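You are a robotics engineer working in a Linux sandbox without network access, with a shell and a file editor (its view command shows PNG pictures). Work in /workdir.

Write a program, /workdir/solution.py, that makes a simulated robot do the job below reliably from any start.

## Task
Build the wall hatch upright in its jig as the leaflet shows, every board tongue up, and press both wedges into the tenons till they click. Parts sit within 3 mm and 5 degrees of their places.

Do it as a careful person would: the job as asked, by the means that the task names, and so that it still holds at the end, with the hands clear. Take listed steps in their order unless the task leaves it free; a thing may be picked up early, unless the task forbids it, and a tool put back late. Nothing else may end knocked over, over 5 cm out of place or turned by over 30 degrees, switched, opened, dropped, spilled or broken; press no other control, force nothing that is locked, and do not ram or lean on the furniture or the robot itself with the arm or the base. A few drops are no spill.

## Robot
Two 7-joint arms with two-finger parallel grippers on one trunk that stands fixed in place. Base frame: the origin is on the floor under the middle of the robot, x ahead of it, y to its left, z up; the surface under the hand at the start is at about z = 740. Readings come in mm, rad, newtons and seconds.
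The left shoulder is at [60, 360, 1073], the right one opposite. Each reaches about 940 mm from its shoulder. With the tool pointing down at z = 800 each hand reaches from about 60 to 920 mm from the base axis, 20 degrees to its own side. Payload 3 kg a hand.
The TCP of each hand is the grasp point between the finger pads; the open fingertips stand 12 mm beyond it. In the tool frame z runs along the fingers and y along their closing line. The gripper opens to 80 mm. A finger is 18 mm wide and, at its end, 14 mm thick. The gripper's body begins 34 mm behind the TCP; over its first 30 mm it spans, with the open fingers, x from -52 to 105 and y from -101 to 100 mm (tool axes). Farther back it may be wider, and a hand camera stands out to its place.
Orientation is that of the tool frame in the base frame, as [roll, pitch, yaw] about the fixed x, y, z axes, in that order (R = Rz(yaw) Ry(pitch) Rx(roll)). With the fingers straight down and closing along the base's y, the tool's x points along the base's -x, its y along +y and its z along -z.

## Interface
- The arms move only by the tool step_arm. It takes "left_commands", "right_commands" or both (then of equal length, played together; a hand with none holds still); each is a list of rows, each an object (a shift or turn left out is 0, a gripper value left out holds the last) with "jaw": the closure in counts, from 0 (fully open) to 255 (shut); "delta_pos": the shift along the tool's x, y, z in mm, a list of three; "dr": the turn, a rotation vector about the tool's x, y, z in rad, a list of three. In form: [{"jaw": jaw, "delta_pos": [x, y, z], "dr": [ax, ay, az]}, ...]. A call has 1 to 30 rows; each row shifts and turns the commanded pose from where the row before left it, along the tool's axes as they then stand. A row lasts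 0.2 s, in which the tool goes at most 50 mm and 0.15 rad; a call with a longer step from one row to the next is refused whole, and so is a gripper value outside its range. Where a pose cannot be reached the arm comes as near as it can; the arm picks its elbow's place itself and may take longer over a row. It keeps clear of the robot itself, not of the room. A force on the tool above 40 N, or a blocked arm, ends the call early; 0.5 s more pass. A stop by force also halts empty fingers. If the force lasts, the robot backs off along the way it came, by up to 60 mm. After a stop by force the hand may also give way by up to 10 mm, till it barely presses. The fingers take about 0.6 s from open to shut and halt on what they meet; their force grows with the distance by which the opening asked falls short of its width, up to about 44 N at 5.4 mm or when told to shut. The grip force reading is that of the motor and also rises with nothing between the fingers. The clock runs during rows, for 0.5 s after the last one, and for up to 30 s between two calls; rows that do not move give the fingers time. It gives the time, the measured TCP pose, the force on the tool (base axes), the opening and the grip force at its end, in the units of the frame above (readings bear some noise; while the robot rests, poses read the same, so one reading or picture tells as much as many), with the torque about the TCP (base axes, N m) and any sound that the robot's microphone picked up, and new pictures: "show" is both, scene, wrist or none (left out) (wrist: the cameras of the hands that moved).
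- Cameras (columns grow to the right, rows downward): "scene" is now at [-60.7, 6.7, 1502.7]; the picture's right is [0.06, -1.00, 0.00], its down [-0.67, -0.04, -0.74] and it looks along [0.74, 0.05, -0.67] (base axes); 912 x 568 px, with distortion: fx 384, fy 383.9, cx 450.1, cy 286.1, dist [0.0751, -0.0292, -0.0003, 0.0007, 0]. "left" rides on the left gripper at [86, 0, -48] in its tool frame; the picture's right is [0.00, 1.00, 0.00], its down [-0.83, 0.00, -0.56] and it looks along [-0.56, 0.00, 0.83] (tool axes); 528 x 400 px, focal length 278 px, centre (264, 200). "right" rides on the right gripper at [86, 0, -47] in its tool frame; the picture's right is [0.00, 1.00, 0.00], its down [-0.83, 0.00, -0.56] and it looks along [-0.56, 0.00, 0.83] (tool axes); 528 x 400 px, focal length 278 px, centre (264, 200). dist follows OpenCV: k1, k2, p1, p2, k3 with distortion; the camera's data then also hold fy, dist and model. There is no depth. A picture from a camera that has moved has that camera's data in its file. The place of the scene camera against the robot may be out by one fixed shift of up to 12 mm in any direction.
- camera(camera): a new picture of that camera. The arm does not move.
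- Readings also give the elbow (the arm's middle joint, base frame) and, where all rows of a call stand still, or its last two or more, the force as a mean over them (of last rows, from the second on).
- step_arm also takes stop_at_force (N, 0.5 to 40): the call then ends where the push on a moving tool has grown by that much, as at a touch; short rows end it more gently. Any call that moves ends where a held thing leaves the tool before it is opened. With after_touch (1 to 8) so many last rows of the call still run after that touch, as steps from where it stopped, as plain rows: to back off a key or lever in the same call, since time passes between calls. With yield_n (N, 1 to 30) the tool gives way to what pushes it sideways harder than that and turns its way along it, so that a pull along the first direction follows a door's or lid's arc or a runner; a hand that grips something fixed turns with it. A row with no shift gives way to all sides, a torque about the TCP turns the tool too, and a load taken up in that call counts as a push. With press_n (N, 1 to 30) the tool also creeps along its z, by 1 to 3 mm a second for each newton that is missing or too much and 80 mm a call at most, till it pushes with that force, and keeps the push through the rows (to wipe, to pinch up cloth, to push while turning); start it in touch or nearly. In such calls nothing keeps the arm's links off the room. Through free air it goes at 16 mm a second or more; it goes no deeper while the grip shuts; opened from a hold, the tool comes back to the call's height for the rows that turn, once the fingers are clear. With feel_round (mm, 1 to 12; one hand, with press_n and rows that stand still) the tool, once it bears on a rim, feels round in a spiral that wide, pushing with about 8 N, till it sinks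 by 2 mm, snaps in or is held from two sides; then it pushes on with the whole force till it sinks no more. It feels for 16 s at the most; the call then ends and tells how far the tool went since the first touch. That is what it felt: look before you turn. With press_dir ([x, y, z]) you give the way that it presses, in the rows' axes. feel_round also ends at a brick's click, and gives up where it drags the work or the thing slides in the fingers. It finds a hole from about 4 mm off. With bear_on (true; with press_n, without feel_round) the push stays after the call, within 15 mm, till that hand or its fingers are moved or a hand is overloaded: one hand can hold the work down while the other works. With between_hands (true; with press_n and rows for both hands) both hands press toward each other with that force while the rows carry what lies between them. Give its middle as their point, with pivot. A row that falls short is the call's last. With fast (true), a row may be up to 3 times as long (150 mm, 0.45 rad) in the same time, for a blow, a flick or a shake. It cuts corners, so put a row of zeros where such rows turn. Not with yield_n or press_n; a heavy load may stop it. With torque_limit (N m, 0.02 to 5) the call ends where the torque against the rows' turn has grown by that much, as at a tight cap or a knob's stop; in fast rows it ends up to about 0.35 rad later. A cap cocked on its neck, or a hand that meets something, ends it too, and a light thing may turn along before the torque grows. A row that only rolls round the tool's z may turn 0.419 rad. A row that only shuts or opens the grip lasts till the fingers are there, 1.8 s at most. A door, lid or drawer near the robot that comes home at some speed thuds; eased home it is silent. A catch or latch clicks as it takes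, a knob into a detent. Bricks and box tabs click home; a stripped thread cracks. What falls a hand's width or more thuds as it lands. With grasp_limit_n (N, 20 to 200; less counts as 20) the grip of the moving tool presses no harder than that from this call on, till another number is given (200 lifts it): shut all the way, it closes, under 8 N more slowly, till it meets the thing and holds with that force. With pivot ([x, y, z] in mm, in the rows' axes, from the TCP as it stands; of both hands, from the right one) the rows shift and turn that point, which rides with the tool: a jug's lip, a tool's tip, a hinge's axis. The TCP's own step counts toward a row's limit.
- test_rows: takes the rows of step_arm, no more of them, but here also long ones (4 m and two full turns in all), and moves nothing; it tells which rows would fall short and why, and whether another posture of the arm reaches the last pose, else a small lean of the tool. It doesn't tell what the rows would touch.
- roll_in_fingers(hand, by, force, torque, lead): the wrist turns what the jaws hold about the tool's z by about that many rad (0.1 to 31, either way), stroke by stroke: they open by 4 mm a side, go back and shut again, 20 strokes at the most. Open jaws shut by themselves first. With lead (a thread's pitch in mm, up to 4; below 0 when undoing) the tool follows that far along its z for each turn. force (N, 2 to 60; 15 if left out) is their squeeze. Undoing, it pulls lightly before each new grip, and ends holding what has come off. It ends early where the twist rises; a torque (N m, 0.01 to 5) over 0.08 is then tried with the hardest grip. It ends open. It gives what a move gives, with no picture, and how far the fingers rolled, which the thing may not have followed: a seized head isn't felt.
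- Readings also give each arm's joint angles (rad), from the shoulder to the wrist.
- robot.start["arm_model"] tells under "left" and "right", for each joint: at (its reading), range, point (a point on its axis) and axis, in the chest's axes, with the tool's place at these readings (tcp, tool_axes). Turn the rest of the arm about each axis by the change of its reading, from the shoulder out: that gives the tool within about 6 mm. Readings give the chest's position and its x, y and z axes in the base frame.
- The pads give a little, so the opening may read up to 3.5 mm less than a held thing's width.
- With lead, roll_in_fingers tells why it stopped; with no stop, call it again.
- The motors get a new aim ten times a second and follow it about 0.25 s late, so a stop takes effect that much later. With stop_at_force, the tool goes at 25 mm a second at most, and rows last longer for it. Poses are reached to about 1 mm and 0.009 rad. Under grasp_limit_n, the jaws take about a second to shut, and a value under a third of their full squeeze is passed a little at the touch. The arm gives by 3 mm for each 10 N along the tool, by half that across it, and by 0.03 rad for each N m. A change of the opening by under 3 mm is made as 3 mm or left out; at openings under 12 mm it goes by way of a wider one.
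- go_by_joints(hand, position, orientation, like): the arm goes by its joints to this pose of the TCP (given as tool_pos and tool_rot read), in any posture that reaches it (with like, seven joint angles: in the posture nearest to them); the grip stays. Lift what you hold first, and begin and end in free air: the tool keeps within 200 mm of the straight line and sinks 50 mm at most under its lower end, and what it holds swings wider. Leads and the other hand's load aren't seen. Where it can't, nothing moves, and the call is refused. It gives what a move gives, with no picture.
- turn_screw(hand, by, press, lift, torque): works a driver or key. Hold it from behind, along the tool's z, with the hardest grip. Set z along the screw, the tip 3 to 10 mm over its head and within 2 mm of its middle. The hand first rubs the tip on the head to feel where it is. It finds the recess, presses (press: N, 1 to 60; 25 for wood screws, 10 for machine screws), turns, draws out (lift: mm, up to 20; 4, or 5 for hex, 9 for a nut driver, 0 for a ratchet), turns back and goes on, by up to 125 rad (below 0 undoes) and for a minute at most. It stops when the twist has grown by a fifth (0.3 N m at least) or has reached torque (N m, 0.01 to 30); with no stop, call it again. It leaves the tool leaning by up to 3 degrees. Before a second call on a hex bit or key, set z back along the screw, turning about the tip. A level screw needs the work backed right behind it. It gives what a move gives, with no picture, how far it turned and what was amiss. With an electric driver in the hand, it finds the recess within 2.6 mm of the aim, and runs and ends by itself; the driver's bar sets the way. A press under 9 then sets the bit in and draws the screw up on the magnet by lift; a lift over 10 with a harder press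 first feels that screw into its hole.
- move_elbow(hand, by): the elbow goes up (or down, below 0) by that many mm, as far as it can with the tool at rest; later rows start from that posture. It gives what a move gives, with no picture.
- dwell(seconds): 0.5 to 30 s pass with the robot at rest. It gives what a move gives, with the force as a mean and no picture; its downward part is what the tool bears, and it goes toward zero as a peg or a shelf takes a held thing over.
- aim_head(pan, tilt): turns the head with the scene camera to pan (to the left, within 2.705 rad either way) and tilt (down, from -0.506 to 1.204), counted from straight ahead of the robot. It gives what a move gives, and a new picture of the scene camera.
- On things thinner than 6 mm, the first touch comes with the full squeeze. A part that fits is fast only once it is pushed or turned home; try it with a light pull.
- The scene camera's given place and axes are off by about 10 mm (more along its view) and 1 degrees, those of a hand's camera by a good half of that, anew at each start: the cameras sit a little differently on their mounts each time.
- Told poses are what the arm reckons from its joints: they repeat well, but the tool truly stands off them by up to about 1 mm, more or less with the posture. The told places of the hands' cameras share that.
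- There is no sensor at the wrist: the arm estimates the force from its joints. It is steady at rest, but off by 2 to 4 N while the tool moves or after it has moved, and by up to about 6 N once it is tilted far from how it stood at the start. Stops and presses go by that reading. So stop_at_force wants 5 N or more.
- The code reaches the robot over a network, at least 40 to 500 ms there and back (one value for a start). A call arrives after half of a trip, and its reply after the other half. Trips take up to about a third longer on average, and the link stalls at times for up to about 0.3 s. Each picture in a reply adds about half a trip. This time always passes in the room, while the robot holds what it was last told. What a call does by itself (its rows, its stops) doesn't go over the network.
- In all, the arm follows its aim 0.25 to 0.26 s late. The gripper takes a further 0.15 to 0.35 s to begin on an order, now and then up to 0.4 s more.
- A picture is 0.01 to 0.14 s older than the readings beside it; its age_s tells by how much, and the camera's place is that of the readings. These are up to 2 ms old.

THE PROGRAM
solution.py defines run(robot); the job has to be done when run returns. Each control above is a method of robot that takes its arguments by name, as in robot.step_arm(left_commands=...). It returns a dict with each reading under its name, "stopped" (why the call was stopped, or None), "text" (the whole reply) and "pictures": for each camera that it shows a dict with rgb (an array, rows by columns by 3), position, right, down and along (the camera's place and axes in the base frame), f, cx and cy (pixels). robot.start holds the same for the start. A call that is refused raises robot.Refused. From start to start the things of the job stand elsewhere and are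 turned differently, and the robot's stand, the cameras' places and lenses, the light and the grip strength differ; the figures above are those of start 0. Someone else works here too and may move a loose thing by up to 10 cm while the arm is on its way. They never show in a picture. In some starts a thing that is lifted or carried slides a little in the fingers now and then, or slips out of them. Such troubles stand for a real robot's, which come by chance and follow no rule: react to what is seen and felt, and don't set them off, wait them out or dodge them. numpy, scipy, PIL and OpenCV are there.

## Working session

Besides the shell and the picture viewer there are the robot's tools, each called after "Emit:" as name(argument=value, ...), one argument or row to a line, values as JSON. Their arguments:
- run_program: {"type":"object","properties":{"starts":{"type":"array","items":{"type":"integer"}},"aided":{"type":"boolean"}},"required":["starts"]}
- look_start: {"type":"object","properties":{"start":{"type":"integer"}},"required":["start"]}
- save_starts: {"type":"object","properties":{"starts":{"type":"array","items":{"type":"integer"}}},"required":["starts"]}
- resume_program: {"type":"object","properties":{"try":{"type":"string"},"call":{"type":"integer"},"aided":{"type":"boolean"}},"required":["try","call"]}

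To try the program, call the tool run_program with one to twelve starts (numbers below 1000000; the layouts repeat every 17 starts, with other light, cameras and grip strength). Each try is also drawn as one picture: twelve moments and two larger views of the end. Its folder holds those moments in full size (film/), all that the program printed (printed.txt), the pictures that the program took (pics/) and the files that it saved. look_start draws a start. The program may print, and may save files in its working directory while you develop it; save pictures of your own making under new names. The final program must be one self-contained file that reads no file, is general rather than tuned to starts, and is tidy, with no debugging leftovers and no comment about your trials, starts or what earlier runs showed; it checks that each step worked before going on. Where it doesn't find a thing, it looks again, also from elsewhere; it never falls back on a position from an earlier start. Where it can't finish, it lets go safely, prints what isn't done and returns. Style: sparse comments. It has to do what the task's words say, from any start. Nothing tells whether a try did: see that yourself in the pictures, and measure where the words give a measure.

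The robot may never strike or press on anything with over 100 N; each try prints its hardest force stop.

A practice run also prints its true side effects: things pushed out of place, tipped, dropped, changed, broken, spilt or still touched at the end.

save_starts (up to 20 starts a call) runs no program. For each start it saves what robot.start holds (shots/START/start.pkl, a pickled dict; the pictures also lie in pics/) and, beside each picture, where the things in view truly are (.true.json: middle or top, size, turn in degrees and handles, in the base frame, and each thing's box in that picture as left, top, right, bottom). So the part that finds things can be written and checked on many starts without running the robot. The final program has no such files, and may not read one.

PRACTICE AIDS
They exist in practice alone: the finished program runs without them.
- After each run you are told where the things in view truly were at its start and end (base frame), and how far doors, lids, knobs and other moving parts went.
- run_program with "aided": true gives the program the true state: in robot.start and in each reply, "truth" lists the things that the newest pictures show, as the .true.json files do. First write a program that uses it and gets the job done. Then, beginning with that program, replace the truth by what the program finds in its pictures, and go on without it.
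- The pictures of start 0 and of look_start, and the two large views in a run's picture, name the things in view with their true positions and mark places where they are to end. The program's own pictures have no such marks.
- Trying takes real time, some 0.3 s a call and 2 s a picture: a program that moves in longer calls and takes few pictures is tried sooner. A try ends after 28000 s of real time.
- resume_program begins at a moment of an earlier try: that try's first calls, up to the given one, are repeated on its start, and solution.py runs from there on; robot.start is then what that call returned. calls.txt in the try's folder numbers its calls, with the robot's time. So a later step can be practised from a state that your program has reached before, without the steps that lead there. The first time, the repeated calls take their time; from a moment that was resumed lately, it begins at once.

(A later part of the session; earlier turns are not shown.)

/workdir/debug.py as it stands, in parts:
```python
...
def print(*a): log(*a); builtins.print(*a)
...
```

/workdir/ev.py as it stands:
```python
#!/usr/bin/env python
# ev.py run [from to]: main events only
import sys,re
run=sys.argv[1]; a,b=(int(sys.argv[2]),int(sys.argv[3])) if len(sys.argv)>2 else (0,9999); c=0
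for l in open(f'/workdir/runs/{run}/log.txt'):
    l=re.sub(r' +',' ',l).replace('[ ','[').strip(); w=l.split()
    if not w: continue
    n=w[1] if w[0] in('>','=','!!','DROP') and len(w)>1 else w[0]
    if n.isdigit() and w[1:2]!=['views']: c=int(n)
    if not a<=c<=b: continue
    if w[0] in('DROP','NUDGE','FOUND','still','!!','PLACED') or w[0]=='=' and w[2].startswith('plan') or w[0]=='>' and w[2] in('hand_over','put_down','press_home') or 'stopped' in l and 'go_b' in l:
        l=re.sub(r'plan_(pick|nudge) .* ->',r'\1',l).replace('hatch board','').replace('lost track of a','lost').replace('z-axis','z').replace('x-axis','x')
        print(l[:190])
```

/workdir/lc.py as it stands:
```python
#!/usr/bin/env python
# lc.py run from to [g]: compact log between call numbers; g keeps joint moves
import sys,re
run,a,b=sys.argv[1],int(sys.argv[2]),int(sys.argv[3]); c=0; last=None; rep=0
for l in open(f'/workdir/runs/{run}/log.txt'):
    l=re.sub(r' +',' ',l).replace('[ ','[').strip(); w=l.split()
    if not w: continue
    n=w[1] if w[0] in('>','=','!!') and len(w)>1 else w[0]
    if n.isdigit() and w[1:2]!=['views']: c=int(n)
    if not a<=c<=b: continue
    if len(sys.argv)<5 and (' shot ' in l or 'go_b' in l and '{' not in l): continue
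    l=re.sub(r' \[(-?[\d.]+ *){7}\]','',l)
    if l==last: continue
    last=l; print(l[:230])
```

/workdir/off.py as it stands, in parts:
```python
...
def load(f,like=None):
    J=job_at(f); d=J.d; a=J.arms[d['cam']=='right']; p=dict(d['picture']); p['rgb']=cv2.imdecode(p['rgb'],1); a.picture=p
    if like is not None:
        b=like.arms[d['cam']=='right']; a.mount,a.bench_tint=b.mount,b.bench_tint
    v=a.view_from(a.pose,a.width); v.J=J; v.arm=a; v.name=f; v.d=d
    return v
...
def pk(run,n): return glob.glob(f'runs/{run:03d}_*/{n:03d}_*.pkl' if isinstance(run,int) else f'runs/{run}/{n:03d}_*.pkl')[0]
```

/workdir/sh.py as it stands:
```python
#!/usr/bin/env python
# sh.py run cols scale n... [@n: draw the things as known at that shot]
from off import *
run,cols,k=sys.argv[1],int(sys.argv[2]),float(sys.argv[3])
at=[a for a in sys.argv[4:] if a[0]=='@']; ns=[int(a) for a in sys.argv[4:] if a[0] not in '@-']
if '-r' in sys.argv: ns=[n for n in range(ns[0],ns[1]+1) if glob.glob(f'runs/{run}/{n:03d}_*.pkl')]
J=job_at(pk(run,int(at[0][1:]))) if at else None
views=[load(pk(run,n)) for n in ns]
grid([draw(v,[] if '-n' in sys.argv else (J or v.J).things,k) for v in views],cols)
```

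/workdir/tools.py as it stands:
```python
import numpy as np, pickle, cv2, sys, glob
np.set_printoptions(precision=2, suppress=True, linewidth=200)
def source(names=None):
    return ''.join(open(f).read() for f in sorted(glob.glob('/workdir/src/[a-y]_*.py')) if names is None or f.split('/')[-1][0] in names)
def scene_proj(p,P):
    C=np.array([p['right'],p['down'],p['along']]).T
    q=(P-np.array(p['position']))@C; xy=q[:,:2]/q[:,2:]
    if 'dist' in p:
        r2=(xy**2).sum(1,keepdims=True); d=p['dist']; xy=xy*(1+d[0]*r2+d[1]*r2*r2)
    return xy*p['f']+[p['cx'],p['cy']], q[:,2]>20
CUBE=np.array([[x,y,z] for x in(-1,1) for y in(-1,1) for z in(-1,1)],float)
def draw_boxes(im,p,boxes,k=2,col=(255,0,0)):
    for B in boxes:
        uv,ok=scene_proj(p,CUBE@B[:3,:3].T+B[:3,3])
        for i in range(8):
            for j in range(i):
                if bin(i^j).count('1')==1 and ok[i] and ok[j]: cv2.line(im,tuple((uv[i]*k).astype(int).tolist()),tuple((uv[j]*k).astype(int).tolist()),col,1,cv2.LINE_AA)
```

Emit:
run_program(
  starts=[0,3,6,7,9,11,12,13],
  aided=true,
)

```text
start 0: the program ran to its end; ended at 1717 s after 837 calls; force stops 0; side effects: none; picture: runs/023_start0/film.png
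truly, at the start (base frame, mm): tongued rail middle [807.0, 203.0, 760.0], turned -5.0 degrees; grooved rail middle [801.0, 440.0, 757.0], turned 8.0 degrees; grooved stile middle [786.0, 277.0, 753.0], turned -89.0 degrees; grooved stile middle [835.0, 350.0, 753.0], turned -91.0 degrees; pale hatch board middle [645.0, -305.0, 769.0], turned -90.0 degrees; pale hatch board middle [695.0, -305.0, 769.0], turned -90.0 degrees; pale hatch board middle [795.0, -305.0, 769.0], turned -90.0 degrees; pale hatch board middle [845.0, -305.0, 769.0], turned -90.0 degrees; slotted hatch board middle [745.0, -305.0, 769.0], turned -90.0 degrees; pale hatch board middle [895.0, -305.0, 769.0], turned -90.0 degrees; tenon wedge middle [660.0, 25.0, 765.0], turned -90.0 degrees; tenon wedge middle [660.0, -25.0, 765.0], turned -90.0 degrees
truly, at the end (base frame, mm): tongued rail middle [785.0, 0.0, 772.0], turned -90.0 degrees; grooved rail middle [785.0, 0.0, 1020.0], turned -90.0 degrees; grooved stile middle [786.0, 112.0, 896.0], turned -90.0 degrees; grooved stile middle [785.0, -112.0, 896.0], turned 90.0 degrees; pale hatch board middle [785.0, 0.0, 843.0], turned 90.0 degrees; pale hatch board middle [785.0, 1.0, 807.0], turned 90.0 degrees; pale hatch board middle [785.0, 0.0, 879.0], turned 90.0 degrees; pale hatch board middle [786.0, 0.0, 915.0], turned -90.0 degrees; slotted hatch board middle [785.0, 0.0, 951.0], turned 90.0 degrees; pale hatch board middle [786.0, 0.0, 987.0], turned -90.0 degrees; tenon wedge middle [786.0, 116.0, 1036.0], turned -90.0 degrees; tenon wedge middle [785.0, -116.0, 1036.0], turned -89.0 degrees
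The hatch is built and both wedges have clicked.
calls 821 clock 1717.1 cpu 350 115:DROP; 115:insert:lost stile; 446:DROP; 446:insert:lost pale board; 521:DROP; 521:insert:lost grooved rail; 582:DROP; 582:insert:lost wedge; 645:DROP; 645:insert:lost wedge; 673:grasp:lost wedge; 734:DROP; 734:insert:lost wedge

start 3: the program ran to its end; ended at 1555 s after 830 calls; force stops 2, the hardest at 40 N; side effects: none; picture: runs/023_start3/film.png
truly, at the start (base frame, mm): tongued rail middle [733.0, 212.0, 760.0], turned -4.0 degrees; grooved rail middle [752.0, 451.0, 757.0], turned -10.0 degrees; grooved stile middle [771.0, 276.0, 753.0], turned -90.0 degrees; grooved stile middle [766.0, 364.0, 753.0], turned -92.0 degrees; pale hatch board middle [645.0, -305.0, 769.0], turned -90.0 degrees; pale hatch board middle [695.0, -305.0, 769.0], turned -90.0 degrees; pale hatch board middle [795.0, -305.0, 769.0], turned -90.0 degrees; pale hatch board middle [845.0, -305.0, 769.0], turned -90.0 degrees; slotted hatch board middle [745.0, -305.0, 769.0], turned -90.0 degrees; pale hatch board middle [895.0, -305.0, 769.0], turned -90.0 degrees; tenon wedge middle [660.0, 25.0, 765.0], turned -90.0 degrees; tenon wedge middle [660.0, -25.0, 765.0], turned -90.0 degrees
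truly, at the end (base frame, mm): tongued rail middle [785.0, 0.0, 772.0], turned 90.0 degrees; grooved rail middle [785.0, 0.0, 1020.0], turned -90.0 degrees; grooved stile middle [785.0, -112.0, 897.0], turned 89.0 degrees; grooved stile middle [785.0, 112.0, 897.0], turned -90.0 degrees; pale hatch board middle [785.0, -1.0, 843.0], turned 90.0 degrees; pale hatch board middle [785.0, 0.0, 807.0], turned 90.0 degrees; pale hatch board middle [785.0, -1.0, 879.0], turned 90.0 degrees; pale hatch board middle [785.0, 0.0, 915.0], turned -90.0 degrees; slotted hatch board middle [785.0, 0.0, 951.0], turned -90.0 degrees; pale hatch board middle [785.0, 0.0, 987.0], turned -90.0 degrees; tenon wedge middle [785.0, -116.0, 1036.0], turned -90.0 degrees; tenon wedge middle [785.0, 116.0, 1036.0], turned -90.0 degrees
The hatch is built and both wedges have clicked.
calls 813 clock 1555.2 cpu 300 65:DROP; 65:insert:lost tongued rail; 160:measure:can not make out the stile in the left; 162:BUMP stopped (right hand): the force on the t; 164:BUMP stopped (right hand): the force on the t; 382:DROP; 382:insert:lost slotted board; 411:measure:can not make out the slotted board in ; 423:measure:can not make out the slotted board in ; 489:DROP; 489:insert:lost pale board; 566:DROP; 566:insert:lost grooved rail; 588:DROP; 588:insert:lost grooved rail; 648:DROP; 648:insert:lost wedge; 703:DROP; 703:insert:lost wedge; 734:grasp:lost wedge

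start 6: the program ran to its end; ended at 3618 s after 1588 calls; force stops 11, the hardest at 40 N; side effects: none; picture: runs/023_start6/film.png
truly, at the start (base frame, mm): tongued rail middle [787.0, 224.0, 760.0], turned -1.0 degrees; grooved rail middle [787.0, 427.0, 757.0], turned 8.0 degrees; grooved stile middle [778.0, 282.0, 753.0], turned -92.0 degrees; grooved stile middle [790.0, 354.0, 753.0], turned -87.0 degrees; pale hatch board middle [645.0, -305.0, 769.0], turned -90.0 degrees; pale hatch board middle [695.0, -305.0, 769.0], turned -90.0 degrees; pale hatch board middle [795.0, -305.0, 769.0], turned -90.0 degrees; pale hatch board middle [845.0, -305.0, 769.0], turned -90.0 degrees; slotted hatch board middle [745.0, -305.0, 769.0], turned -90.0 degrees; pale hatch board middle [895.0, -305.0, 769.0], turned -90.0 degrees; tenon wedge middle [660.0, 25.0, 765.0], turned -90.0 degrees; tenon wedge middle [660.0, -25.0, 765.0], turned -90.0 degrees
truly, at the end (base frame, mm): tongued rail middle [785.0, 0.0, 772.0], turned -90.0 degrees; grooved rail middle [784.0, 0.0, 1020.0], turned -90.0 degrees; grooved stile middle [785.0, 112.0, 897.0], turned -90.0 degrees; grooved stile middle [785.0, -112.0, 897.0], turned 90.0 degrees; pale hatch board middle [785.0, 0.0, 843.0], turned 90.0 degrees; pale hatch board middle [785.0, 0.0, 807.0], turned 90.0 degrees; pale hatch board middle [785.0, 1.0, 879.0], turned 90.0 degrees; pale hatch board middle [785.0, 1.0, 915.0], turned -90.0 degrees; slotted hatch board middle [785.0, 1.0, 951.0], turned -90.0 degrees; pale hatch board middle [785.0, 1.0, 987.0], turned -90.0 degrees; tenon wedge middle [785.0, 116.0, 1036.0], turned 90.0 degrees; tenon wedge middle [785.0, -116.0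, 1036.0], turned -90.0 degrees
The hatch is built and both wedges have clicked.
calls 1571 clock 3617.5 cpu 621 135:DROP; 135:hand_over:lost stile; 377:DROP; 377:insert:lost slotted board; 483:DROP; 483:insert:lost grooved rail; 560:DROP; 560:insert:lost wedge; 593:insert:lost wedge; 691:feel wedge; 712:feel wedge; 728:feel wedge; 747:feel wedge; 778:insert:lost wedge; 1186:measure:can not make out the wedge in the lef; 1194:measure:can not make out the wedge in the lef; 1222:measure:can not make out the wedge in the lef; 1230:measure:can not make out the wedge in the lef; 1256:grasp:lost wedge; 1302:locate_seated:lost wedge; 1501:DROP; 1501:insert:lost wedge

start 7: the program ran to its end; ended at 2121 s after 950 calls; force stops 3, the hardest at 40 N; side effects: none; picture: runs/023_start7/film.png
truly, at the start (base frame, mm): tongued rail middle [742.0, 194.0, 760.0], turned 1.0 degrees; grooved rail middle [736.0, 415.0, 757.0], turned 8.0 degrees; grooved stile middle [822.0, 261.0, 753.0], turned -95.0 degrees; grooved stile middle [761.0, 345.0, 753.0], turned -89.0 degrees; pale hatch board middle [645.0, -305.0, 769.0], turned -90.0 degrees; pale hatch board middle [695.0, -305.0, 769.0], turned -90.0 degrees; pale hatch board middle [795.0, -305.0, 769.0], turned -90.0 degrees; pale hatch board middle [845.0, -305.0, 769.0], turned -90.0 degrees; slotted hatch board middle [745.0, -305.0, 769.0], turned -90.0 degrees; pale hatch board middle [895.0, -305.0, 769.0], turned -90.0 degrees; tenon wedge middle [660.0, 25.0, 765.0], turned -90.0 degrees; tenon wedge middle [660.0, -25.0, 765.0], turned -90.0 degrees
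truly, at the end (base frame, mm): tongued rail middle [785.0, 0.0, 772.0], turned -90.0 degrees; grooved rail middle [785.0, 0.0, 1020.0], turned -90.0 degrees; grooved stile middle [785.0, -112.0, 896.0], turned 90.0 degrees; grooved stile middle [785.0, 112.0, 897.0], turned -90.0 degrees; pale hatch board middle [785.0, -1.0, 843.0], turned 90.0 degrees; pale hatch board middle [785.0, 0.0, 807.0], turned 90.0 degrees; pale hatch board middle [785.0, 0.0, 987.0], turned 90.0 degrees; pale hatch board middle [785.0, -1.0, 879.0], turned -90.0 degrees; slotted hatch board middle [785.0, 0.0, 951.0], turned 90.0 degrees; pale hatch board middle [785.0, -1.0, 915.0], turned -90.0 degrees; tenon wedge middle [785.0, 116.0, 1036.0], turned -91.0 degrees; tenon wedge middle [785.0, -116.0, 1036.0], turned 90.0 degrees
The hatch is built and both wedges have clicked.
calls 938 clock 2121.0 cpu 378 68:insert:lost tongued rail; 262:grasp:lost pale board; 327:insert:lost pale board; 484:DROP; 484:hand_over:lost pale board; 611:DROP; 611:insert:lost grooved rail; 721:DROP; 721:insert:lost wedge; 749:DROP; 749:insert:lost wedge

start 9: the program ran to its end; ended at 2158 s after 940 calls; force stops 0; side effects: none; picture: runs/023_start9/film.png
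truly, at the start (base frame, mm): tongued rail middle [788.0, 226.0, 760.0], turned -1.0 degrees; grooved rail middle [778.0, 432.0, 757.0], turned 11.0 degrees; grooved stile middle [787.0, 281.0, 753.0], turned -92.0 degrees; grooved stile middle [757.0, 337.0, 753.0], turned -89.0 degrees; pale hatch board middle [645.0, -305.0, 769.0], turned -90.0 degrees; pale hatch board middle [695.0, -305.0, 769.0], turned -90.0 degrees; pale hatch board middle [795.0, -305.0, 769.0], turned -90.0 degrees; pale hatch board middle [845.0, -305.0, 769.0], turned -90.0 degrees; slotted hatch board middle [745.0, -305.0, 769.0], turned -90.0 degrees; pale hatch board middle [895.0, -305.0, 769.0], turned -90.0 degrees; tenon wedge middle [660.0, 25.0, 765.0], turned -90.0 degrees; tenon wedge middle [660.0, -25.0, 765.0], turned -90.0 degrees
truly, at the end (base frame, mm): tongued rail middle [785.0, -1.0, 772.0], turned -90.0 degrees; grooved rail middle [785.0, -1.0, 1020.0], turned -90.0 degrees; grooved stile middle [785.0, 111.0, 897.0], turned -90.0 degrees; grooved stile middle [785.0, -113.0, 897.0], turned 90.0 degrees; pale hatch board middle [785.0, 0.0, 915.0], turned 90.0 degrees; pale hatch board middle [785.0, 0.0, 879.0], turned 90.0 degrees; pale hatch board middle [785.0, 0.0, 807.0], turned 90.0 degrees; pale hatch board middle [785.0, -1.0, 843.0], turned -90.0 degrees; slotted hatch board middle [785.0, 0.0, 951.0], turned -90.0 degrees; pale hatch board middle [785.0, 0.0, 987.0], turned -90.0 degrees; tenon wedge middle [785.0, 115.0, 1036.0], turned -90.0 degrees; tenon wedge middle [785.0, -116.0, 1036.0], turned -90.0 degrees
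The hatch is built and both wedges have clicked.
calls 918 clock 2157.9 cpu 351 182:DROP; 182:insert:lost pale board; 379:DROP; 379:insert:lost slotted board; 461:DROP; 461:insert:lost pale board; 487:DROP; 487:hand_over:lost pale board; 503:check_pick:lost pale board; 570:DROP; 570:insert:lost grooved rail; 656:DROP; 656:insert:lost wedge; 688:DROP; 688:insert:lost wedge; 749:grasp:lost wedge; 772:grasp:lost wedge; 794:grasp:lost wedge; 849:DROP; 849:insert:lost wedge

start 11: the program ran to its end; ended at 2998 s after 1571 calls; force stops 0; side effects: none; picture: runs/023_start11/film.png
truly, at the start (base frame, mm): tongued rail middle [748.0, 196.0, 760.0], turned -1.0 degrees; grooved rail middle [740.0, 424.0, 757.0], turned -4.0 degrees; grooved stile middle [760.0, 269.0, 753.0], turned -94.0 degrees; grooved stile middle [740.0, 342.0, 753.0], turned -87.0 degrees; pale hatch board middle [645.0, -305.0, 769.0], turned -90.0 degrees; pale hatch board middle [695.0, -305.0, 769.0], turned -90.0 degrees; pale hatch board middle [795.0, -305.0, 769.0], turned -90.0 degrees; pale hatch board middle [845.0, -305.0, 769.0], turned -90.0 degrees; slotted hatch board middle [745.0, -305.0, 769.0], turned -90.0 degrees; pale hatch board middle [895.0, -305.0, 769.0], turned -90.0 degrees; tenon wedge middle [660.0, 25.0, 765.0], turned -90.0 degrees; tenon wedge middle [660.0, -25.0, 765.0], turned -90.0 degrees
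truly, at the end (base frame, mm): tongued rail middle [785.0, 0.0, 772.0], turned -90.0 degrees; grooved rail middle [785.0, 0.0, 1020.0], turned 90.0 degrees; grooved stile middle [785.0, -112.0, 896.0], turned 90.0 degrees; grooved stile middle [785.0, 112.0, 896.0], turned -90.0 degrees; pale hatch board middle [785.0, 0.0, 879.0], turned 90.0 degrees; pale hatch board middle [785.0, -1.0, 807.0], turned 90.0 degrees; pale hatch board middle [785.0, 0.0, 843.0], turned 90.0 degrees; pale hatch board middle [785.0, 0.0, 915.0], turned -90.0 degrees; slotted hatch board middle [785.0, 0.0, 951.0], turned 90.0 degrees; pale hatch board middle [785.0, 0.0, 987.0], turned -90.0 degrees; tenon wedge middle [785.0, 116.0, 1036.0], turned -90.0 degrees; tenon wedge middle [938.0, 117.0, 747.0], turned 90.0 degrees
Stopped, gave up on the right wedge: lost track of a wedge. Not done: right wedge.
calls 1563 clock 2997.5 cpu 846 211:grasp:lost pale board; 415:DROP; 415:insert:lost pale board; 525:DROP; 525:insert:lost wedge; 567:feel wedge; 577:locate_seated:lost wedge

start 12: the program ran to its end; ended at 1535 s after 806 calls; force stops 0; side effects: none; picture: runs/023_start12/film.png
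truly, at the start (base frame, mm): tongued rail middle [810.0, 206.0, 760.0], turned 3.0 degrees; grooved rail middle [747.0, 406.0, 757.0], turned 2.0 degrees; grooved stile middle [756.0, 269.0, 753.0], turned -93.0 degrees; grooved stile middle [765.0, 334.0, 753.0], turned -89.0 degrees; pale hatch board middle [645.0, -305.0, 769.0], turned -90.0 degrees; pale hatch board middle [695.0, -305.0, 769.0], turned -90.0 degrees; pale hatch board middle [795.0, -305.0, 769.0], turned -90.0 degrees; pale hatch board middle [845.0, -305.0, 769.0], turned -90.0 degrees; slotted hatch board middle [745.0, -305.0, 769.0], turned -90.0 degrees; pale hatch board middle [895.0, -305.0, 769.0], turned -90.0 degrees; tenon wedge middle [660.0, 25.0, 765.0], turned -90.0 degrees; tenon wedge middle [660.0, -25.0, 765.0], turned -90.0 degrees
truly, at the end (base frame, mm): tongued rail middle [785.0, 0.0, 772.0], turned -90.0 degrees; grooved rail middle [785.0, 0.0, 1020.0], turned -90.0 degrees; grooved stile middle [785.0, -112.0, 897.0], turned 90.0 degrees; grooved stile middle [785.0, 112.0, 896.0], turned -90.0 degrees; pale hatch board middle [785.0, 0.0, 843.0], turned 90.0 degrees; pale hatch board middle [785.0, 0.0, 807.0], turned 90.0 degrees; pale hatch board middle [785.0, 1.0, 879.0], turned 90.0 degrees; pale hatch board middle [785.0, 0.0, 915.0], turned -90.0 degrees; slotted hatch board middle [785.0, 0.0, 951.0], turned -90.0 degrees; pale hatch board middle [785.0, 0.0, 987.0], turned -90.0 degrees; tenon wedge middle [785.0, -116.0, 1036.0], turned -89.0 degrees; tenon wedge middle [785.0, 116.0, 1036.0], turned 90.0 degrees
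The hatch is built and both wedges have clicked.
calls 787 clock 1534.9 cpu 280 183:DROP; 183:insert:lost pale board; 294:DROP; 294:insert:lost pale board; 398:DROP; 398:insert:lost slotted board; 466:DROP; 466:insert:lost pale board; 541:DROP; 541:insert:lost grooved rail; 623:DROP; 623:insert:lost wedge; 698:DROP; 698:insert:lost wedge; 725:hand_over:no way to pass the wedge to the othe; 726:hand_over:no way to pass the wedge to the othe; 727:hand_over:no way to pass the wedge to the othe; 728:hand_over:no way to pass the wedge to the othe

start 13: the program ran to its end; ended at 2114 s after 1014 calls; force stops 4, the hardest at 40 N; side effects: none; picture: runs/023_start13/film.png
truly, at the start (base frame, mm): tongued rail middle [765.0, 216.0, 760.0], turned 2.0 degrees; grooved rail middle [736.0, 433.0, 757.0], turned -6.0 degrees; grooved stile middle [784.0, 280.0, 753.0], turned -91.0 degrees; grooved stile middle [765.0, 346.0, 753.0], turned -92.0 degrees; pale hatch board middle [645.0, -305.0, 769.0], turned -90.0 degrees; pale hatch board middle [695.0, -305.0, 769.0], turned -90.0 degrees; pale hatch board middle [795.0, -305.0, 769.0], turned -90.0 degrees; pale hatch board middle [845.0, -305.0, 769.0], turned -90.0 degrees; slotted hatch board middle [745.0, -305.0, 769.0], turned -90.0 degrees; pale hatch board middle [895.0, -305.0, 769.0], turned -90.0 degrees; tenon wedge middle [660.0, 25.0, 765.0], turned -90.0 degrees; tenon wedge middle [660.0, -25.0, 765.0], turned -90.0 degrees
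truly, at the end (base frame, mm): tongued rail middle [785.0, 0.0, 772.0], turned -90.0 degrees; grooved rail middle [785.0, 0.0, 1020.0], turned -90.0 degrees; grooved stile middle [785.0, -112.0, 896.0], turned 90.0 degrees; grooved stile middle [785.0, 112.0, 896.0], turned -90.0 degrees; pale hatch board middle [785.0, 0.0, 843.0], turned 90.0 degrees; pale hatch board middle [785.0, -1.0, 807.0], turned 90.0 degrees; pale hatch board middle [785.0, 0.0, 879.0], turned -90.0 degrees; pale hatch board middle [785.0, 0.0, 987.0], turned -90.0 degrees; slotted hatch board middle [785.0, 0.0, 951.0], turned -90.0 degrees; pale hatch board middle [785.0, 0.0, 915.0], turned -90.0 degrees; tenon wedge middle [785.0, 116.0, 1036.0], turned 90.0 degrees; tenon wedge middle [785.0, -116.0, 1036.0], turned 89.0 degrees
The hatch is built and both wedges have clicked.
calls 997 clock 2114.4 cpu 440 81:feel tongued rail; 131:DROP; 131:hand_over:lost stile; 286:DROP; 286:insert:lost pale board; 354:DROP; 354:insert:lost pale board; 589:DROP; 589:insert:lost wedge; 614:DROP; 614:insert:lost wedge; 806:DROP; 806:insert:lost wedge; 909:grasp:lost wedge
```

```bash
cd /workdir; ./lc.py 023_start3 140 175 g | cut -c1-210; for s in 3 6 7 13; do echo == $s; grep "passed its limit" runs/023_start$s/log.txt | awk '{print $1,$3,$4,$5,$6,$7,$8,$9}' | tr '\n' ';'; echo; done
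```

```text
140 272.6 l go_b [743.2, 276.5, 817.3] w 45.7 [-0.6, 0.6, 0.0]
141 274.0 l step [743.1, 276.6, 817.2] w 42.5 [-1.1, 1.4, 0.9]
> 141 check_pick left stile[767.8 276.4 752.9]
142 shot left
1 views stile[767.7 276.5 753.5] E(158 0.59 0.40 1.00)
143 275.4 l step [742.9, 276.5, 818.2] w 42.5 [-0.1, 0.5, -1.1]
144 278.5 l step [742.5, 276.2, 763.0] w 42.5 [0.2, 0.8, 0.0]
145 280.1 l step [742.5, 276.1, 763.1] w 33.5 [0.0, 1.1, 0.5]
146 282.0 l step [742.7, 276.5, 817.8] w 33.5 [0.2, 0.6, -1.4]
> 146 measure left [] {}
147 shot left
1 views stile[767.6 276.6 808.3] E(115 0.74 0.07 1.00)
1 views stile[887. 275.9 883.7] E(1 nan 0.25 nan)
1 views stile[830.6 277.4 946.1] E(0 nan nan nan)
1 views stile[891.3 278.8 899.9] E(0 nan nan nan)
148 284.8 r go_b [732.6, 10.7, 945.4] w 79.9 [-2.0, -1.6, -1.6]
149 shot right
150 288.7 r go_b [627.6, 13.5, 984.3] w 79.9 [-0.2, -1.6, -1.0]
151 shot right
3 views stile[768. 276.6 807.4] E(311 0.68 0.30 1.00)
3 views stile[575.2 269. 1011.2] E(0 nan nan nan)
3 views stile[590.8 273.7 1001.6] E(6 0.23 nan nan)
3 views stile[768. 276.7 807.4] E(306 0.68 0.32 1.00)
in hand change stile[768. 276.6 807.4] 2.0s
truth grooved stile [771.0, 276.0, 808.0] -90.0 90
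> 151 hand_over left [right stile]
152 293.5 r go_b [501.7, -430.6, 1069.8] w 79.9 [-1.6, -1.4, -1.1]
153 296.8 l go_b [681.1, 384.7, 892.9] w 33.5 [0.8, 0.1, -1.1]
154 299.7 l go_b [862.0, 62.0, 1200.7] w 33.5 [-0.2, 2.0, -2.8]
155 301.7 l go_b [714.5, -54.8, 931.2] w 33.5 [0.2, 1.6, 0.5]
156 304.1 r go_b [503.9, -252.6, 968.5] w 79.9 [0.5, 0.9, 0.0]
157 306.5 r go_b [592.1, -218.8, 915.1] w 79.9 [-2.6, -0.1, -1.5]
158 308.0 r step [592.1, -218.9, 915.0] w 29.5 [-2.0, -0.2, -1.2]
> 158 measure left [] {'stay': True}
159 shot left
160 shot right
2 views stile[700.6 -76.1 923.2] E(-120 0.19 0.15 0.83)
2 views stile[613.3 -98.4 1059.9] E(-78 0.05 0.36 0.00)
2 views stile[642.2 -49.2 1080.9] E(-53 0.10 nan 0.00)
2 views stile[617.7 -91.8 1064.2] E(-99 0.04 0.37 0.00)
!! can not make out the stile in the left hand
> 160 measure left [] {}
161 shot left
1 views stile[702.6 -76.4 920.6] E(-11 0.46 0.04 0.83)
1 views stile[602.2 -135.4 1016.5] E(-5 nan 0.16 nan)
1 views stile[615.6 -110.9 1034.8] E(-5 nan 0.19 nan)
1 views stile[621.1 -95.3 1051.3] E(0 nan nan nan)
162 312.2 r go_b [624.0, -187.2, 915.7] w 29.5 [-1.8, -1.6, -0.3] {'stops so far': '1, the hardest at 40 N', 'stopped (right hand)': 'the force on the tool passed its limit at 40 N (the readings are from after 
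163 313.7 r go_b [620.9, -234.1, 890.5] w 29.5 [-2.7, -0.2, -0.3] {'stops so far': '1, the hardest at 40 N'}
164 315.2 r go_b [663.9, -164.1, 893.7] w 29.5 [-2.3, 1.5, 0.1] {'stops so far': '2, the hardest at 40 N', 'stopped (right hand)': 'the force on the tool passed its limit at 40 N (the readings are from after th
165 316.5 r go_b [679.6, -122.6, 917.8] w 29.2 [-8.9, -14.8, -1.0] {'stops so far': '2, the hardest at 40 N'}
166 318.3 r step [680.4, -114.1, 919.5] w 79.9 [-0.9, -1.8, -0.5] {'stops so far': '2, the hardest at 40 N'}
167 shot right
168 321.0 r go_b [657.6, -125.1, 999.7] w 79.9 [-3.3, 0.8, -0.1] {'stops so far': '2, the hardest at 40 N'}
169 323.1 r go_b [672.4, -215.8, 1098.2] w 79.9 [-0.9, 0.4, -1.3] {'stops so far': '2, the hardest at 40 N'}
170 shot right
3 views stile[721.9 -48.9 927.5] E(-83 0.21 0.19 0.89)
3 views stile[652.3 -25.3 1092.1] E(-44 0.08 0.23 0.02)
3 views stile[655.1 -24.7 1096. ] E(-19 0.15 nan 0.00)
3 views stile[652.5 -24.6 1097. ] E(-61 0.14 0.20 0.00)
171 shot right
172 328.2 r go_b [665.2, -162.3, 1043.0] w 79.9 [-2.8, 0.5, 0.3] {'stops so far': '2, the hardest at 40 N'}
173 shot right
5 views stile[723.2 -47. 927.3] E(-196 0.21 0.07 0.90)
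5 views stile[757.5 -6.1 923. ] E(334 0.42 0.45 0.94)
in hand change stile[757.5 -6.1 923. ] 5.6s
truth grooved stile [757.0, -8.0, 924.0] 142.0 86
> 173 hand_over left [right stile]
174 333.1 l go_b [688.8, -55.7, 924.0] w 33.5 [1.0, 2.7, 0.1] {'stops so far': '2, the hardest at 40 N'}
175 335.3 l go_b [664.3, -57.4, 916.7] w 33.5 [1.3, 2.3, -0.8] {'stops so far': '2, the hardest at 40 N'}
== 3
162 r go_b [624.0, -187.2, 915.7] w 29.5;164 r go_b [663.9, -164.1, 893.7] w 29.5;
== 6
844 r step [694.6, -101.8, 754.4] w 0.0;861 r step [693.6, -83.9, 752.4] w 0.9;879 r step [687.6, -113.5, 753.5] w 0.0;964 l step [686.8, -62.2, 759.6] w 7.6;991 l step [678.6, -116.7, 754.8] w 0.0;1013 r step [717.2, -143.9, 753.5] w 0.0;1091 r step [680.8, -210.9, 759.6] w 0.0;1107 r step [717.2, -82.8, 763.7] w 9.4;1427 r step [827.2, -202.1, 760.1] w 0.0;1443 r step [671.8, -183.1, 760.2] w 0.0;1468 r step [681.4, -185.4, 758.9] w 0.0;
== 7
773 r step [611.9, 78.2, 755.0] w 8.0;774 r step [616.1, 77.2, 754.9] w 0.0;875 l step [647.4, 128.9, 761.0] w 10.0;
== 13
667 l step [699.7, 136.1, 752.3] w 0.0;723 l step [690.9, 86.0, 753.7] w 0.0;831 l step [685.3, 72.6, 756.8] w 0.0;890 l step [696.2, 122.4, 752.5] w 9.9;
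```

```bash
cd /workdir && export OMP_NUM_THREADS=1 OPENBLAS_NUM_THREADS=1; ./sh.py 023_start3 3 0.9 147 149 151 159 160 167; python - <<'EOF'
from off import *
for n in (151,159,160,161,167,170,173):
    d=pickle.load(open(pk('023_start3',n),'rb')); print(n,[(t['centre'],t['yaw'],t['tilt']) for t in d['truth'] if 'stile' in t['name']])
EOF
```

```text
151 [([771.0, 276.0, 808.0], -90.0, 90), ([785.0, 111.0, 897.0], -90.0, 0)]
159 [([699.0, -82.0, 918.0], 140.0, 97), ([785.0, 111.0, 897.0], -90.0, 0)]
160 [([699.0, -82.0, 918.0], 140.0, 97), ([785.0, 111.0, 897.0], -90.0, 0)]
161 [([699.0, -82.0, 918.0], 140.0, 97), ([785.0, 111.0, 897.0], -90.0, 0)]
167 [([757.0, -8.0, 924.0], 142.0, 86), ([785.0, 111.0, 897.0], -90.0, 0)]
170 [([757.0, -8.0, 924.0], 142.0, 86), ([785.0, 111.0, 897.0], -90.0, 0)]
173 [([757.0, -8.0, 924.0], 142.0, 86), ([785.0, 111.0, 897.0], -90.0, 0)]
```

View /workdir/v/a.png

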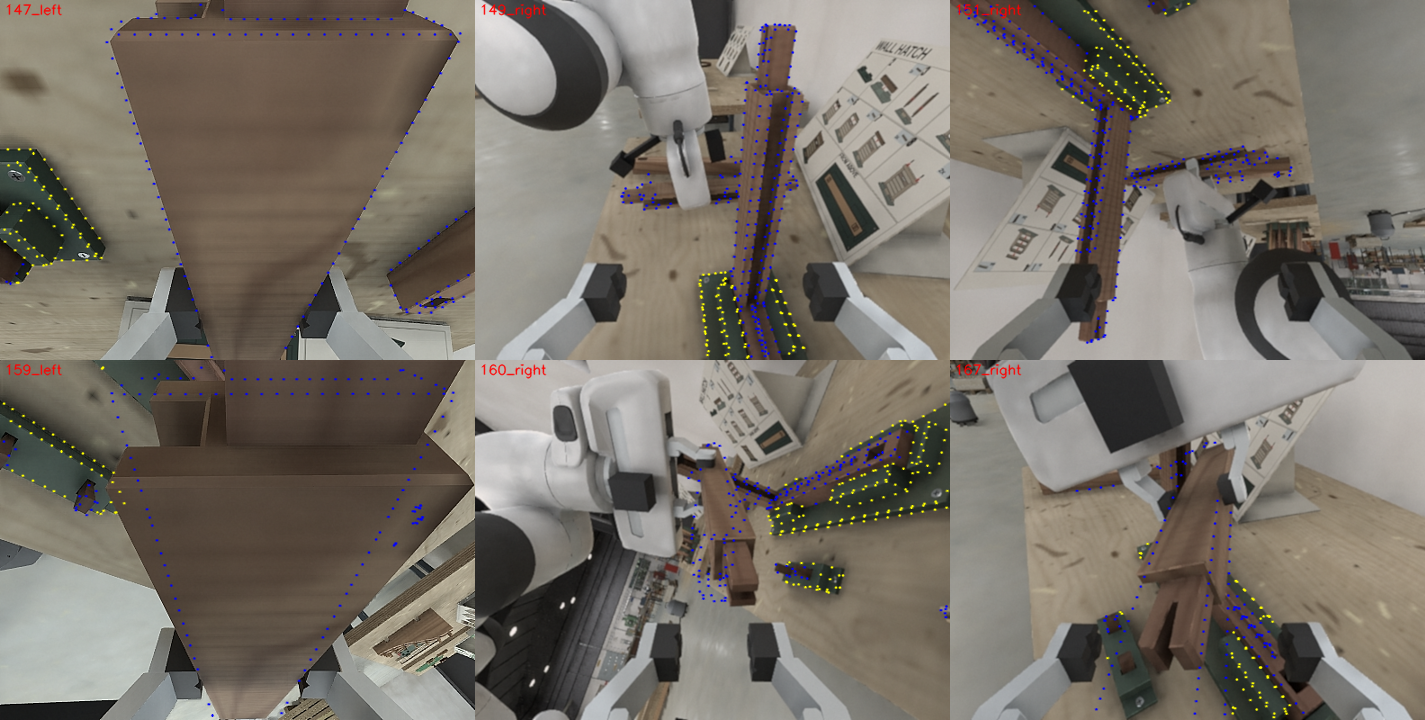

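```bash
cd /workdir && ./ev.py 023_start6 556 1110 | grep -v "pick None" | cut -c1-175; ./lc.py 023_start6 838 846 | grep -v views | cut -c1-150
```

```text
DROP 560 wedge[654. 21.2 829.4]
!! 560 insert Lost lost wedge
FOUND wedge[654.1 3.2 762.6] span [0.02 0.97 -0.23] up [0.12 -0.97 -0.23] ('tenon wedge', [654.0, 3.0, 763.0], -90.0, 85)
= 578 pick [wedge[660.2 -25.2 764.7] right 9 0 ..5]
!! 593 insert Lost lost wedge
FOUND wedge[726.2 14.5 747. ] span [-0.15 0.99 0.01] up [1. 0. 0.01] ('tenon wedge', [726.0, 14.0, 747.0], -171.0, 90)
= 617 nudge [wedge[726.2 14.5 747. ] [678.3 -2.9 746.8] [-47.2 0. 0. ] [right . .]]
NUDGE from [726. 14. 747.] [-0.15 0.99 0.01] press [733. -1. 768.] [0.33 -0.07 -0.94] way [-47. 0. 0.] to [693. 9. 747.] [0.8 0.6 0.01]
FOUND wedge[718.1 13.2 743. ] span [-0.2 0.97 0.1 ] up [0. -0.99 0.1 ] ('tenon wedge', [718.0, 13.0, 743.0], 101.0, 85)
= 647 nudge [wedge[718.1 13.2 743. ] [667.8 -149.4 741. ] [-54.1 -144.1 0. ] [right . .]]
NUDGE from [718. 13. 743.] [-0.2 0.97 0.1 ] press [723. 16. 762.] [0.34 0.05 -0.94] way [-54. -144. 0.] to [664. -131. 743.] [-0.2 0.97 0.1 ]
FOUND wedge[709. -5.2 742.4] span [-0.24 0.97 0.09] up [-0. 1. 0.09] ('tenon wedge', [710.0, -6.0, 743.0], 104.0, 85)
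= 669 pick [wedge[653.4 3.6 762.5] right 93 0 ..5]
> 751 put_down right
FOUND wedge[796.1 -485.1 742.7] span [-0.99 0.09 0.09] up [-0. 1. 0.09] ('tenon wedge', [796.0, -485.0, 743.0], 175.0, 85)
= 767 pick [wedge[796.1 -485.1 742.7] right 23 0 ..5]
778 1719.1 r go_b [788.4, -302.9, 922.7] w 0.0 [-0.6, 3.1, 2.1] [-0.11 0.79 0.03 1.36 0.85 1.21 0.51] {'heard': 'thud', 'stopped (right hand)': 'the held thing left the tool; 
!! 778 insert Lost lost wedge
FOUND wedge[687.8 -213.2 743. ] span [-1. 0.03 0.09] up [-0. 1. 0.09] ('tenon wedge', [688.0, -212.0, 743.0], 177.0, 85)
= 789 nudge [wedge[687.8 -213.2 743. ] [706.7 -167.1 741.3] [0. 46.8 0. ] [right . .]]
NUDGE from [688. -213. 743.] [-1. 0.03 0.09] press [690. -212. 762.] [0.17 0.3 -0.94] way [0. 47. 0.] to [688. -166. 743.] [-1. 0.03 0.09]
FOUND wedge[687.4 -211.2 743.6] span [-0.99 0.05 0.12] up [0.21 0.97 0.12] ('tenon wedge', [688.0, -211.0, 743.0], 176.0, 85)
= 811 nudge [wedge[708.9 -6.7 743.5] [671.3 140.4 741.7] [-42.3 165.4 0. ] [left . .]]
NUDGE from [709. -7. 744.] [-0.25 0.96 0.1 ] press [709. -9. 760.] [0. -0. -1.] way [-42. 165. 0.] to [667. 159. 744.] [-0.25 0.96 0.1 ]
FOUND wedge[690.9 -6.6 746.9] span [0.4 0.92 -0. ] up [1. 0. -0.] ('tenon wedge', [691.0, -6.0, 747.0], -24.0, 90)
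= 838 nudge [wedge[690.9 -6.6 746.9] [683.3 -204.9 746.9] [-0. -180.9 0. ] [right . .]]
NUDGE from [691. -7. 747.] [0.4 0.92 -0. ] press [695. -5. 768.] [0.33 -0.07 -0.94] way [-0. -181. 0.] to [691. -187. 747.] [0.4 0.92 -0. ]
FOUND wedge[686. -16.8 743.1] span [0.17 0.97 0.17] up [-0. 0.99 0.17] ('tenon wedge', [687.0, -16.0, 743.0], 79.0, 85)
= 857 nudge [wedge[686. -16.8 743.1] [701.6 -201.9 739.9] [18.8 -166.6 0. ] [right . .]]
NUDGE from [686. -17. 743.] [0.17 0.97 0.17] press [686. -17. 760.] [0. -0. -1.] way [19. -167. 0.] to [705. -183. 743.] [0.17 0.97 0.17]
FOUND wedge[685.4 -33.1 742.4] span [-0.05 0.99 0.09] up [0. -1. 0.09] ('tenon wedge', [685.0, -33.0, 743.0], 93.0, 85)
= 874 nudge [wedge[685.4 -33.1 742.4] [689.5 -200. 740.7] [3.1 -148. 0. ] [right . .]]
NUDGE from [685. -33. 742.] [-0.05 0.99 0.09] press [688. -31. 760.] [0.17 0. -0.98] way [3. -148. 0.] to [689. -181. 742.] [-0.05 0.99 0.09]
FOUND wedge[691.7 -58.9 743.1] span [0.04 0.99 0.14] up [0. -0.99 0.14] ('tenon wedge', [692.0, -59.0, 743.0], 87.0, 85)
= 891 nudge [wedge[691.7 -58.9 743.1] [735.1 -15.9 740.4] [40.4 58.2 0. ] [left . .]]
NUDGE from [692. -59. 743.] [0.04 0.99 0.14] press [680. -78. 755.] [0.17 0.03 -0.98] way [40. 58. 0.] to [716. -15. 743.] [-0.99 0.02 0.14]
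FOUND wedge[722.2 -21.4 742.7] span [0.14 0.99 0.07] up [-0.22 0.97 0.07] ('tenon wedge', [723.0, -21.0, 743.0], 82.0, 85)
= 920 nudge [wedge[722.2 -21.4 742.7] [695.9 -201.4 741.3] [-23.6 -161.3 0. ] [right . .]]
NUDGE from [722. -21. 743.] [0.14 0.99 0.07] press [722. -34. 761.] [0.49 0.09 -0.87] way [-24. -161. 0.] to [699. -183. 743.] [0.14 0.99 0.07]
FOUND wedge[720.1 -40.5 743.2] span [0.12 0.99 0.11] up [0. -0.99 0.11] ('tenon wedge', [721.0, -40.0, 743.0], 82.0, 85)
= 940 nudge [wedge[720.1 -40.5 743.2] [717.8 -202.7 741.1] [-0. -143.5 0. ] [right . .]]
NUDGE from [720. -41. 743.] [0.12 0.99 0.11] press [722. -38. 761.] [0.17 0. -0.98] way [-0. -143. 0.] to [720. -184. 743.] [0.12 0.99 0.11]
FOUND wedge[724.6 -64.8 742.1] span [0.17 0.98 0.09] up [0. -1. 0.09] ('tenon wedge', [725.0, -65.0, 743.0], 80.0, 85)
= 958 nudge [wedge[724.6 -64.8 742.1] [709.9 -80.1 740.4] [-45.4 -10.8 0. ] [left . .]]
NUDGE from [725. -65. 742.] [0.17 0.98 0.09] press [725. -50. 762.] [0.5 0.05 -0.87] way [-45. -11. 0.] to [694. -69. 742.] [-0.82 0.57 0.09]
FOUND wedge[724. -64.5 742.3] span [0.15 0.98 0.11] up [0. -0.99 0.11] ('tenon wedge', [724.0, -65.0, 743.0], 81.0, 85)
= 985 nudge [wedge[724. -64.5 742.3] [638.3 -174.4 740.2] [-82.9 -91.2 0. ] [left . .]]
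NUDGE from [724. -64. 742.] [0.15 0.98 0.11] press [726. -64. 762.] [0.5 0.03 -0.87] way [-83. -91. 0.] to [641. -156. 742.] [0.15 0.98 0.11]
FOUND wedge[718. -72.7 742.5] span [0.16 0.98 0.09] up [-0. 1. 0.09] ('tenon wedge', [718.0, -72.0, 743.0], 81.0, 85)
= 1007 nudge [wedge[718. -72.7 742.5] [709.3 -209.8 740.7] [-5.7 -118.4 0. ] [right . .]]
NUDGE from [718. -73. 743.] [0.16 0.98 0.09] press [720. -73. 760.] [0.17 -0.02 -0.98] way [-6. -118. 0.] to [712. -191. 743.] [0.16 0.98 0.09]
FOUND wedge[719. -96.3 742.5] span [0.15 0.98 0.1 ] up [-0. 0.99 0.1 ] ('tenon wedge', [720.0, -96.0, 743.0], 81.0, 85)
= 1025 nudge [wedge[719. -96.3 742.5] [660.1 -119.3 740.5] [-56.1 -4.3 0. ] [left . .]]
NUDGE from [719. -96. 742.] [0.15 0.98 0.1 ] press [717. -97. 759.] [0.17 -0.03 -0.98] way [-56. -4. 0.] to [663. -101. 742.] [0.15 0.98 0.1 ]
FOUND wedge[716.5 -95.4 742.8] span [0.09 0.99 0.11] up [0. -0.99 0.11] ('tenon wedge', [718.0, -95.0, 743.0], 85.0, 85)
= 1051 nudge [wedge[716.5 -95.4 742.8] [621.3 -173. 740.7] [-93.5 -58.8 0. ] [right . .]]
NUDGE from [717. -95. 743.] [0.09 0.99 0.11] press [721. -94. 760.] [0.17 -0.01 -0.98] way [-93. -59. 0.] to [623. -154. 743.] [0.09 0.99 0.11]
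FOUND wedge[715.8 -95.1 742.9] span [0.07 0.99 0.09] up [-0. 1. 0.09] ('tenon wedge', [716.0, -95.0, 743.0], 87.0, 85)
= 1086 nudge [wedge[688. -211.9 742.9] [641.3 -214.1 741. ] [-65.4 0. 0. ] [right . .]]
NUDGE from [688. -212. 743.] [-0.99 0.11 0.1 ] press [690. -212. 759.] [-0. -0. -1.] way [-65. 0. 0.] to [623. -212. 743.] [-0.99 0.11 0.1 ]
FOUND wedge[681.9 -211.4 742.9] span [-0.99 0.11 0.09] up [0.18 0.98 0.09] ('tenon wedge', [682.0, -211.0, 743.0], 173.0, 85)
= 1103 nudge [wedge[716. -95.3 743.3] [705.4 -142.3 741.4] [-45.4 -66.7 0. ] [right . .]]
NUDGE from [716. -95. 743.] [0.07 0.99 0.1 ] press [720. -79. 765.] [0.5 -0.04 -0.87] way [-45. -67. 0.] to [687. -145. 743.] [-0.99 -0.14 0.1 ]
FOUND wedge[690.9 -6.6 746.9] span up [1. 0. -0.] ('tenon wedge', [691.0, -6.0, 747.0], -24.0, 90)
= 838 plan_pick [wedge[687.9 -211. 743. ] wedge[690.9 -6.6 746.9]] [left wedge right wedge] 1.0 -> None
= 838 plan_nudge [wedge[687.9 -211. 743. ] wedge[690.9 -6.6 746.9]] [left wedge right wedge] -> [wedge[690.9 -6.6 746.9] [right . .]]
NUDGE from press way to
> 838 nudge wedge[690.9 -6.6 746.9] [right . .]
839 1877.1 r step [634.7, 103.3, 992.7] w 0.0 [0.9, 0.2, 0.4]
843 1892.0 r step [694.4, -5.5, 767.6] w 0.0 [-1.1, 1.6, 2.3] {'stopped in row 28 (right hand)': "the force on the tool changed by as much as was aske
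= 843 lower right 758.2 9 2 -> 9.4
844 1896.4 r step [694.6, -101.8, 754.4] w 0.0 [-0.9, 1.6, -1.7] {'stops so far': '1, the hardest at 40 N', 'stopped in row 18 (right hand)': 'the for
845 1898.0 r step [693.7, -102.2, 809.0] w 0.0 [0.0, -0.5, -2.8] {'stops so far': '1, the hardest at 40 N'}
> 845 search [left wedge right wedge]
> 845 look_round 330
846 1900.5 r go_b [613.3, -187.1, 988.9] w 0.0 [1.5, -1.4, -1.1] {'stops so far': '1, the hardest at 40 N'}
```

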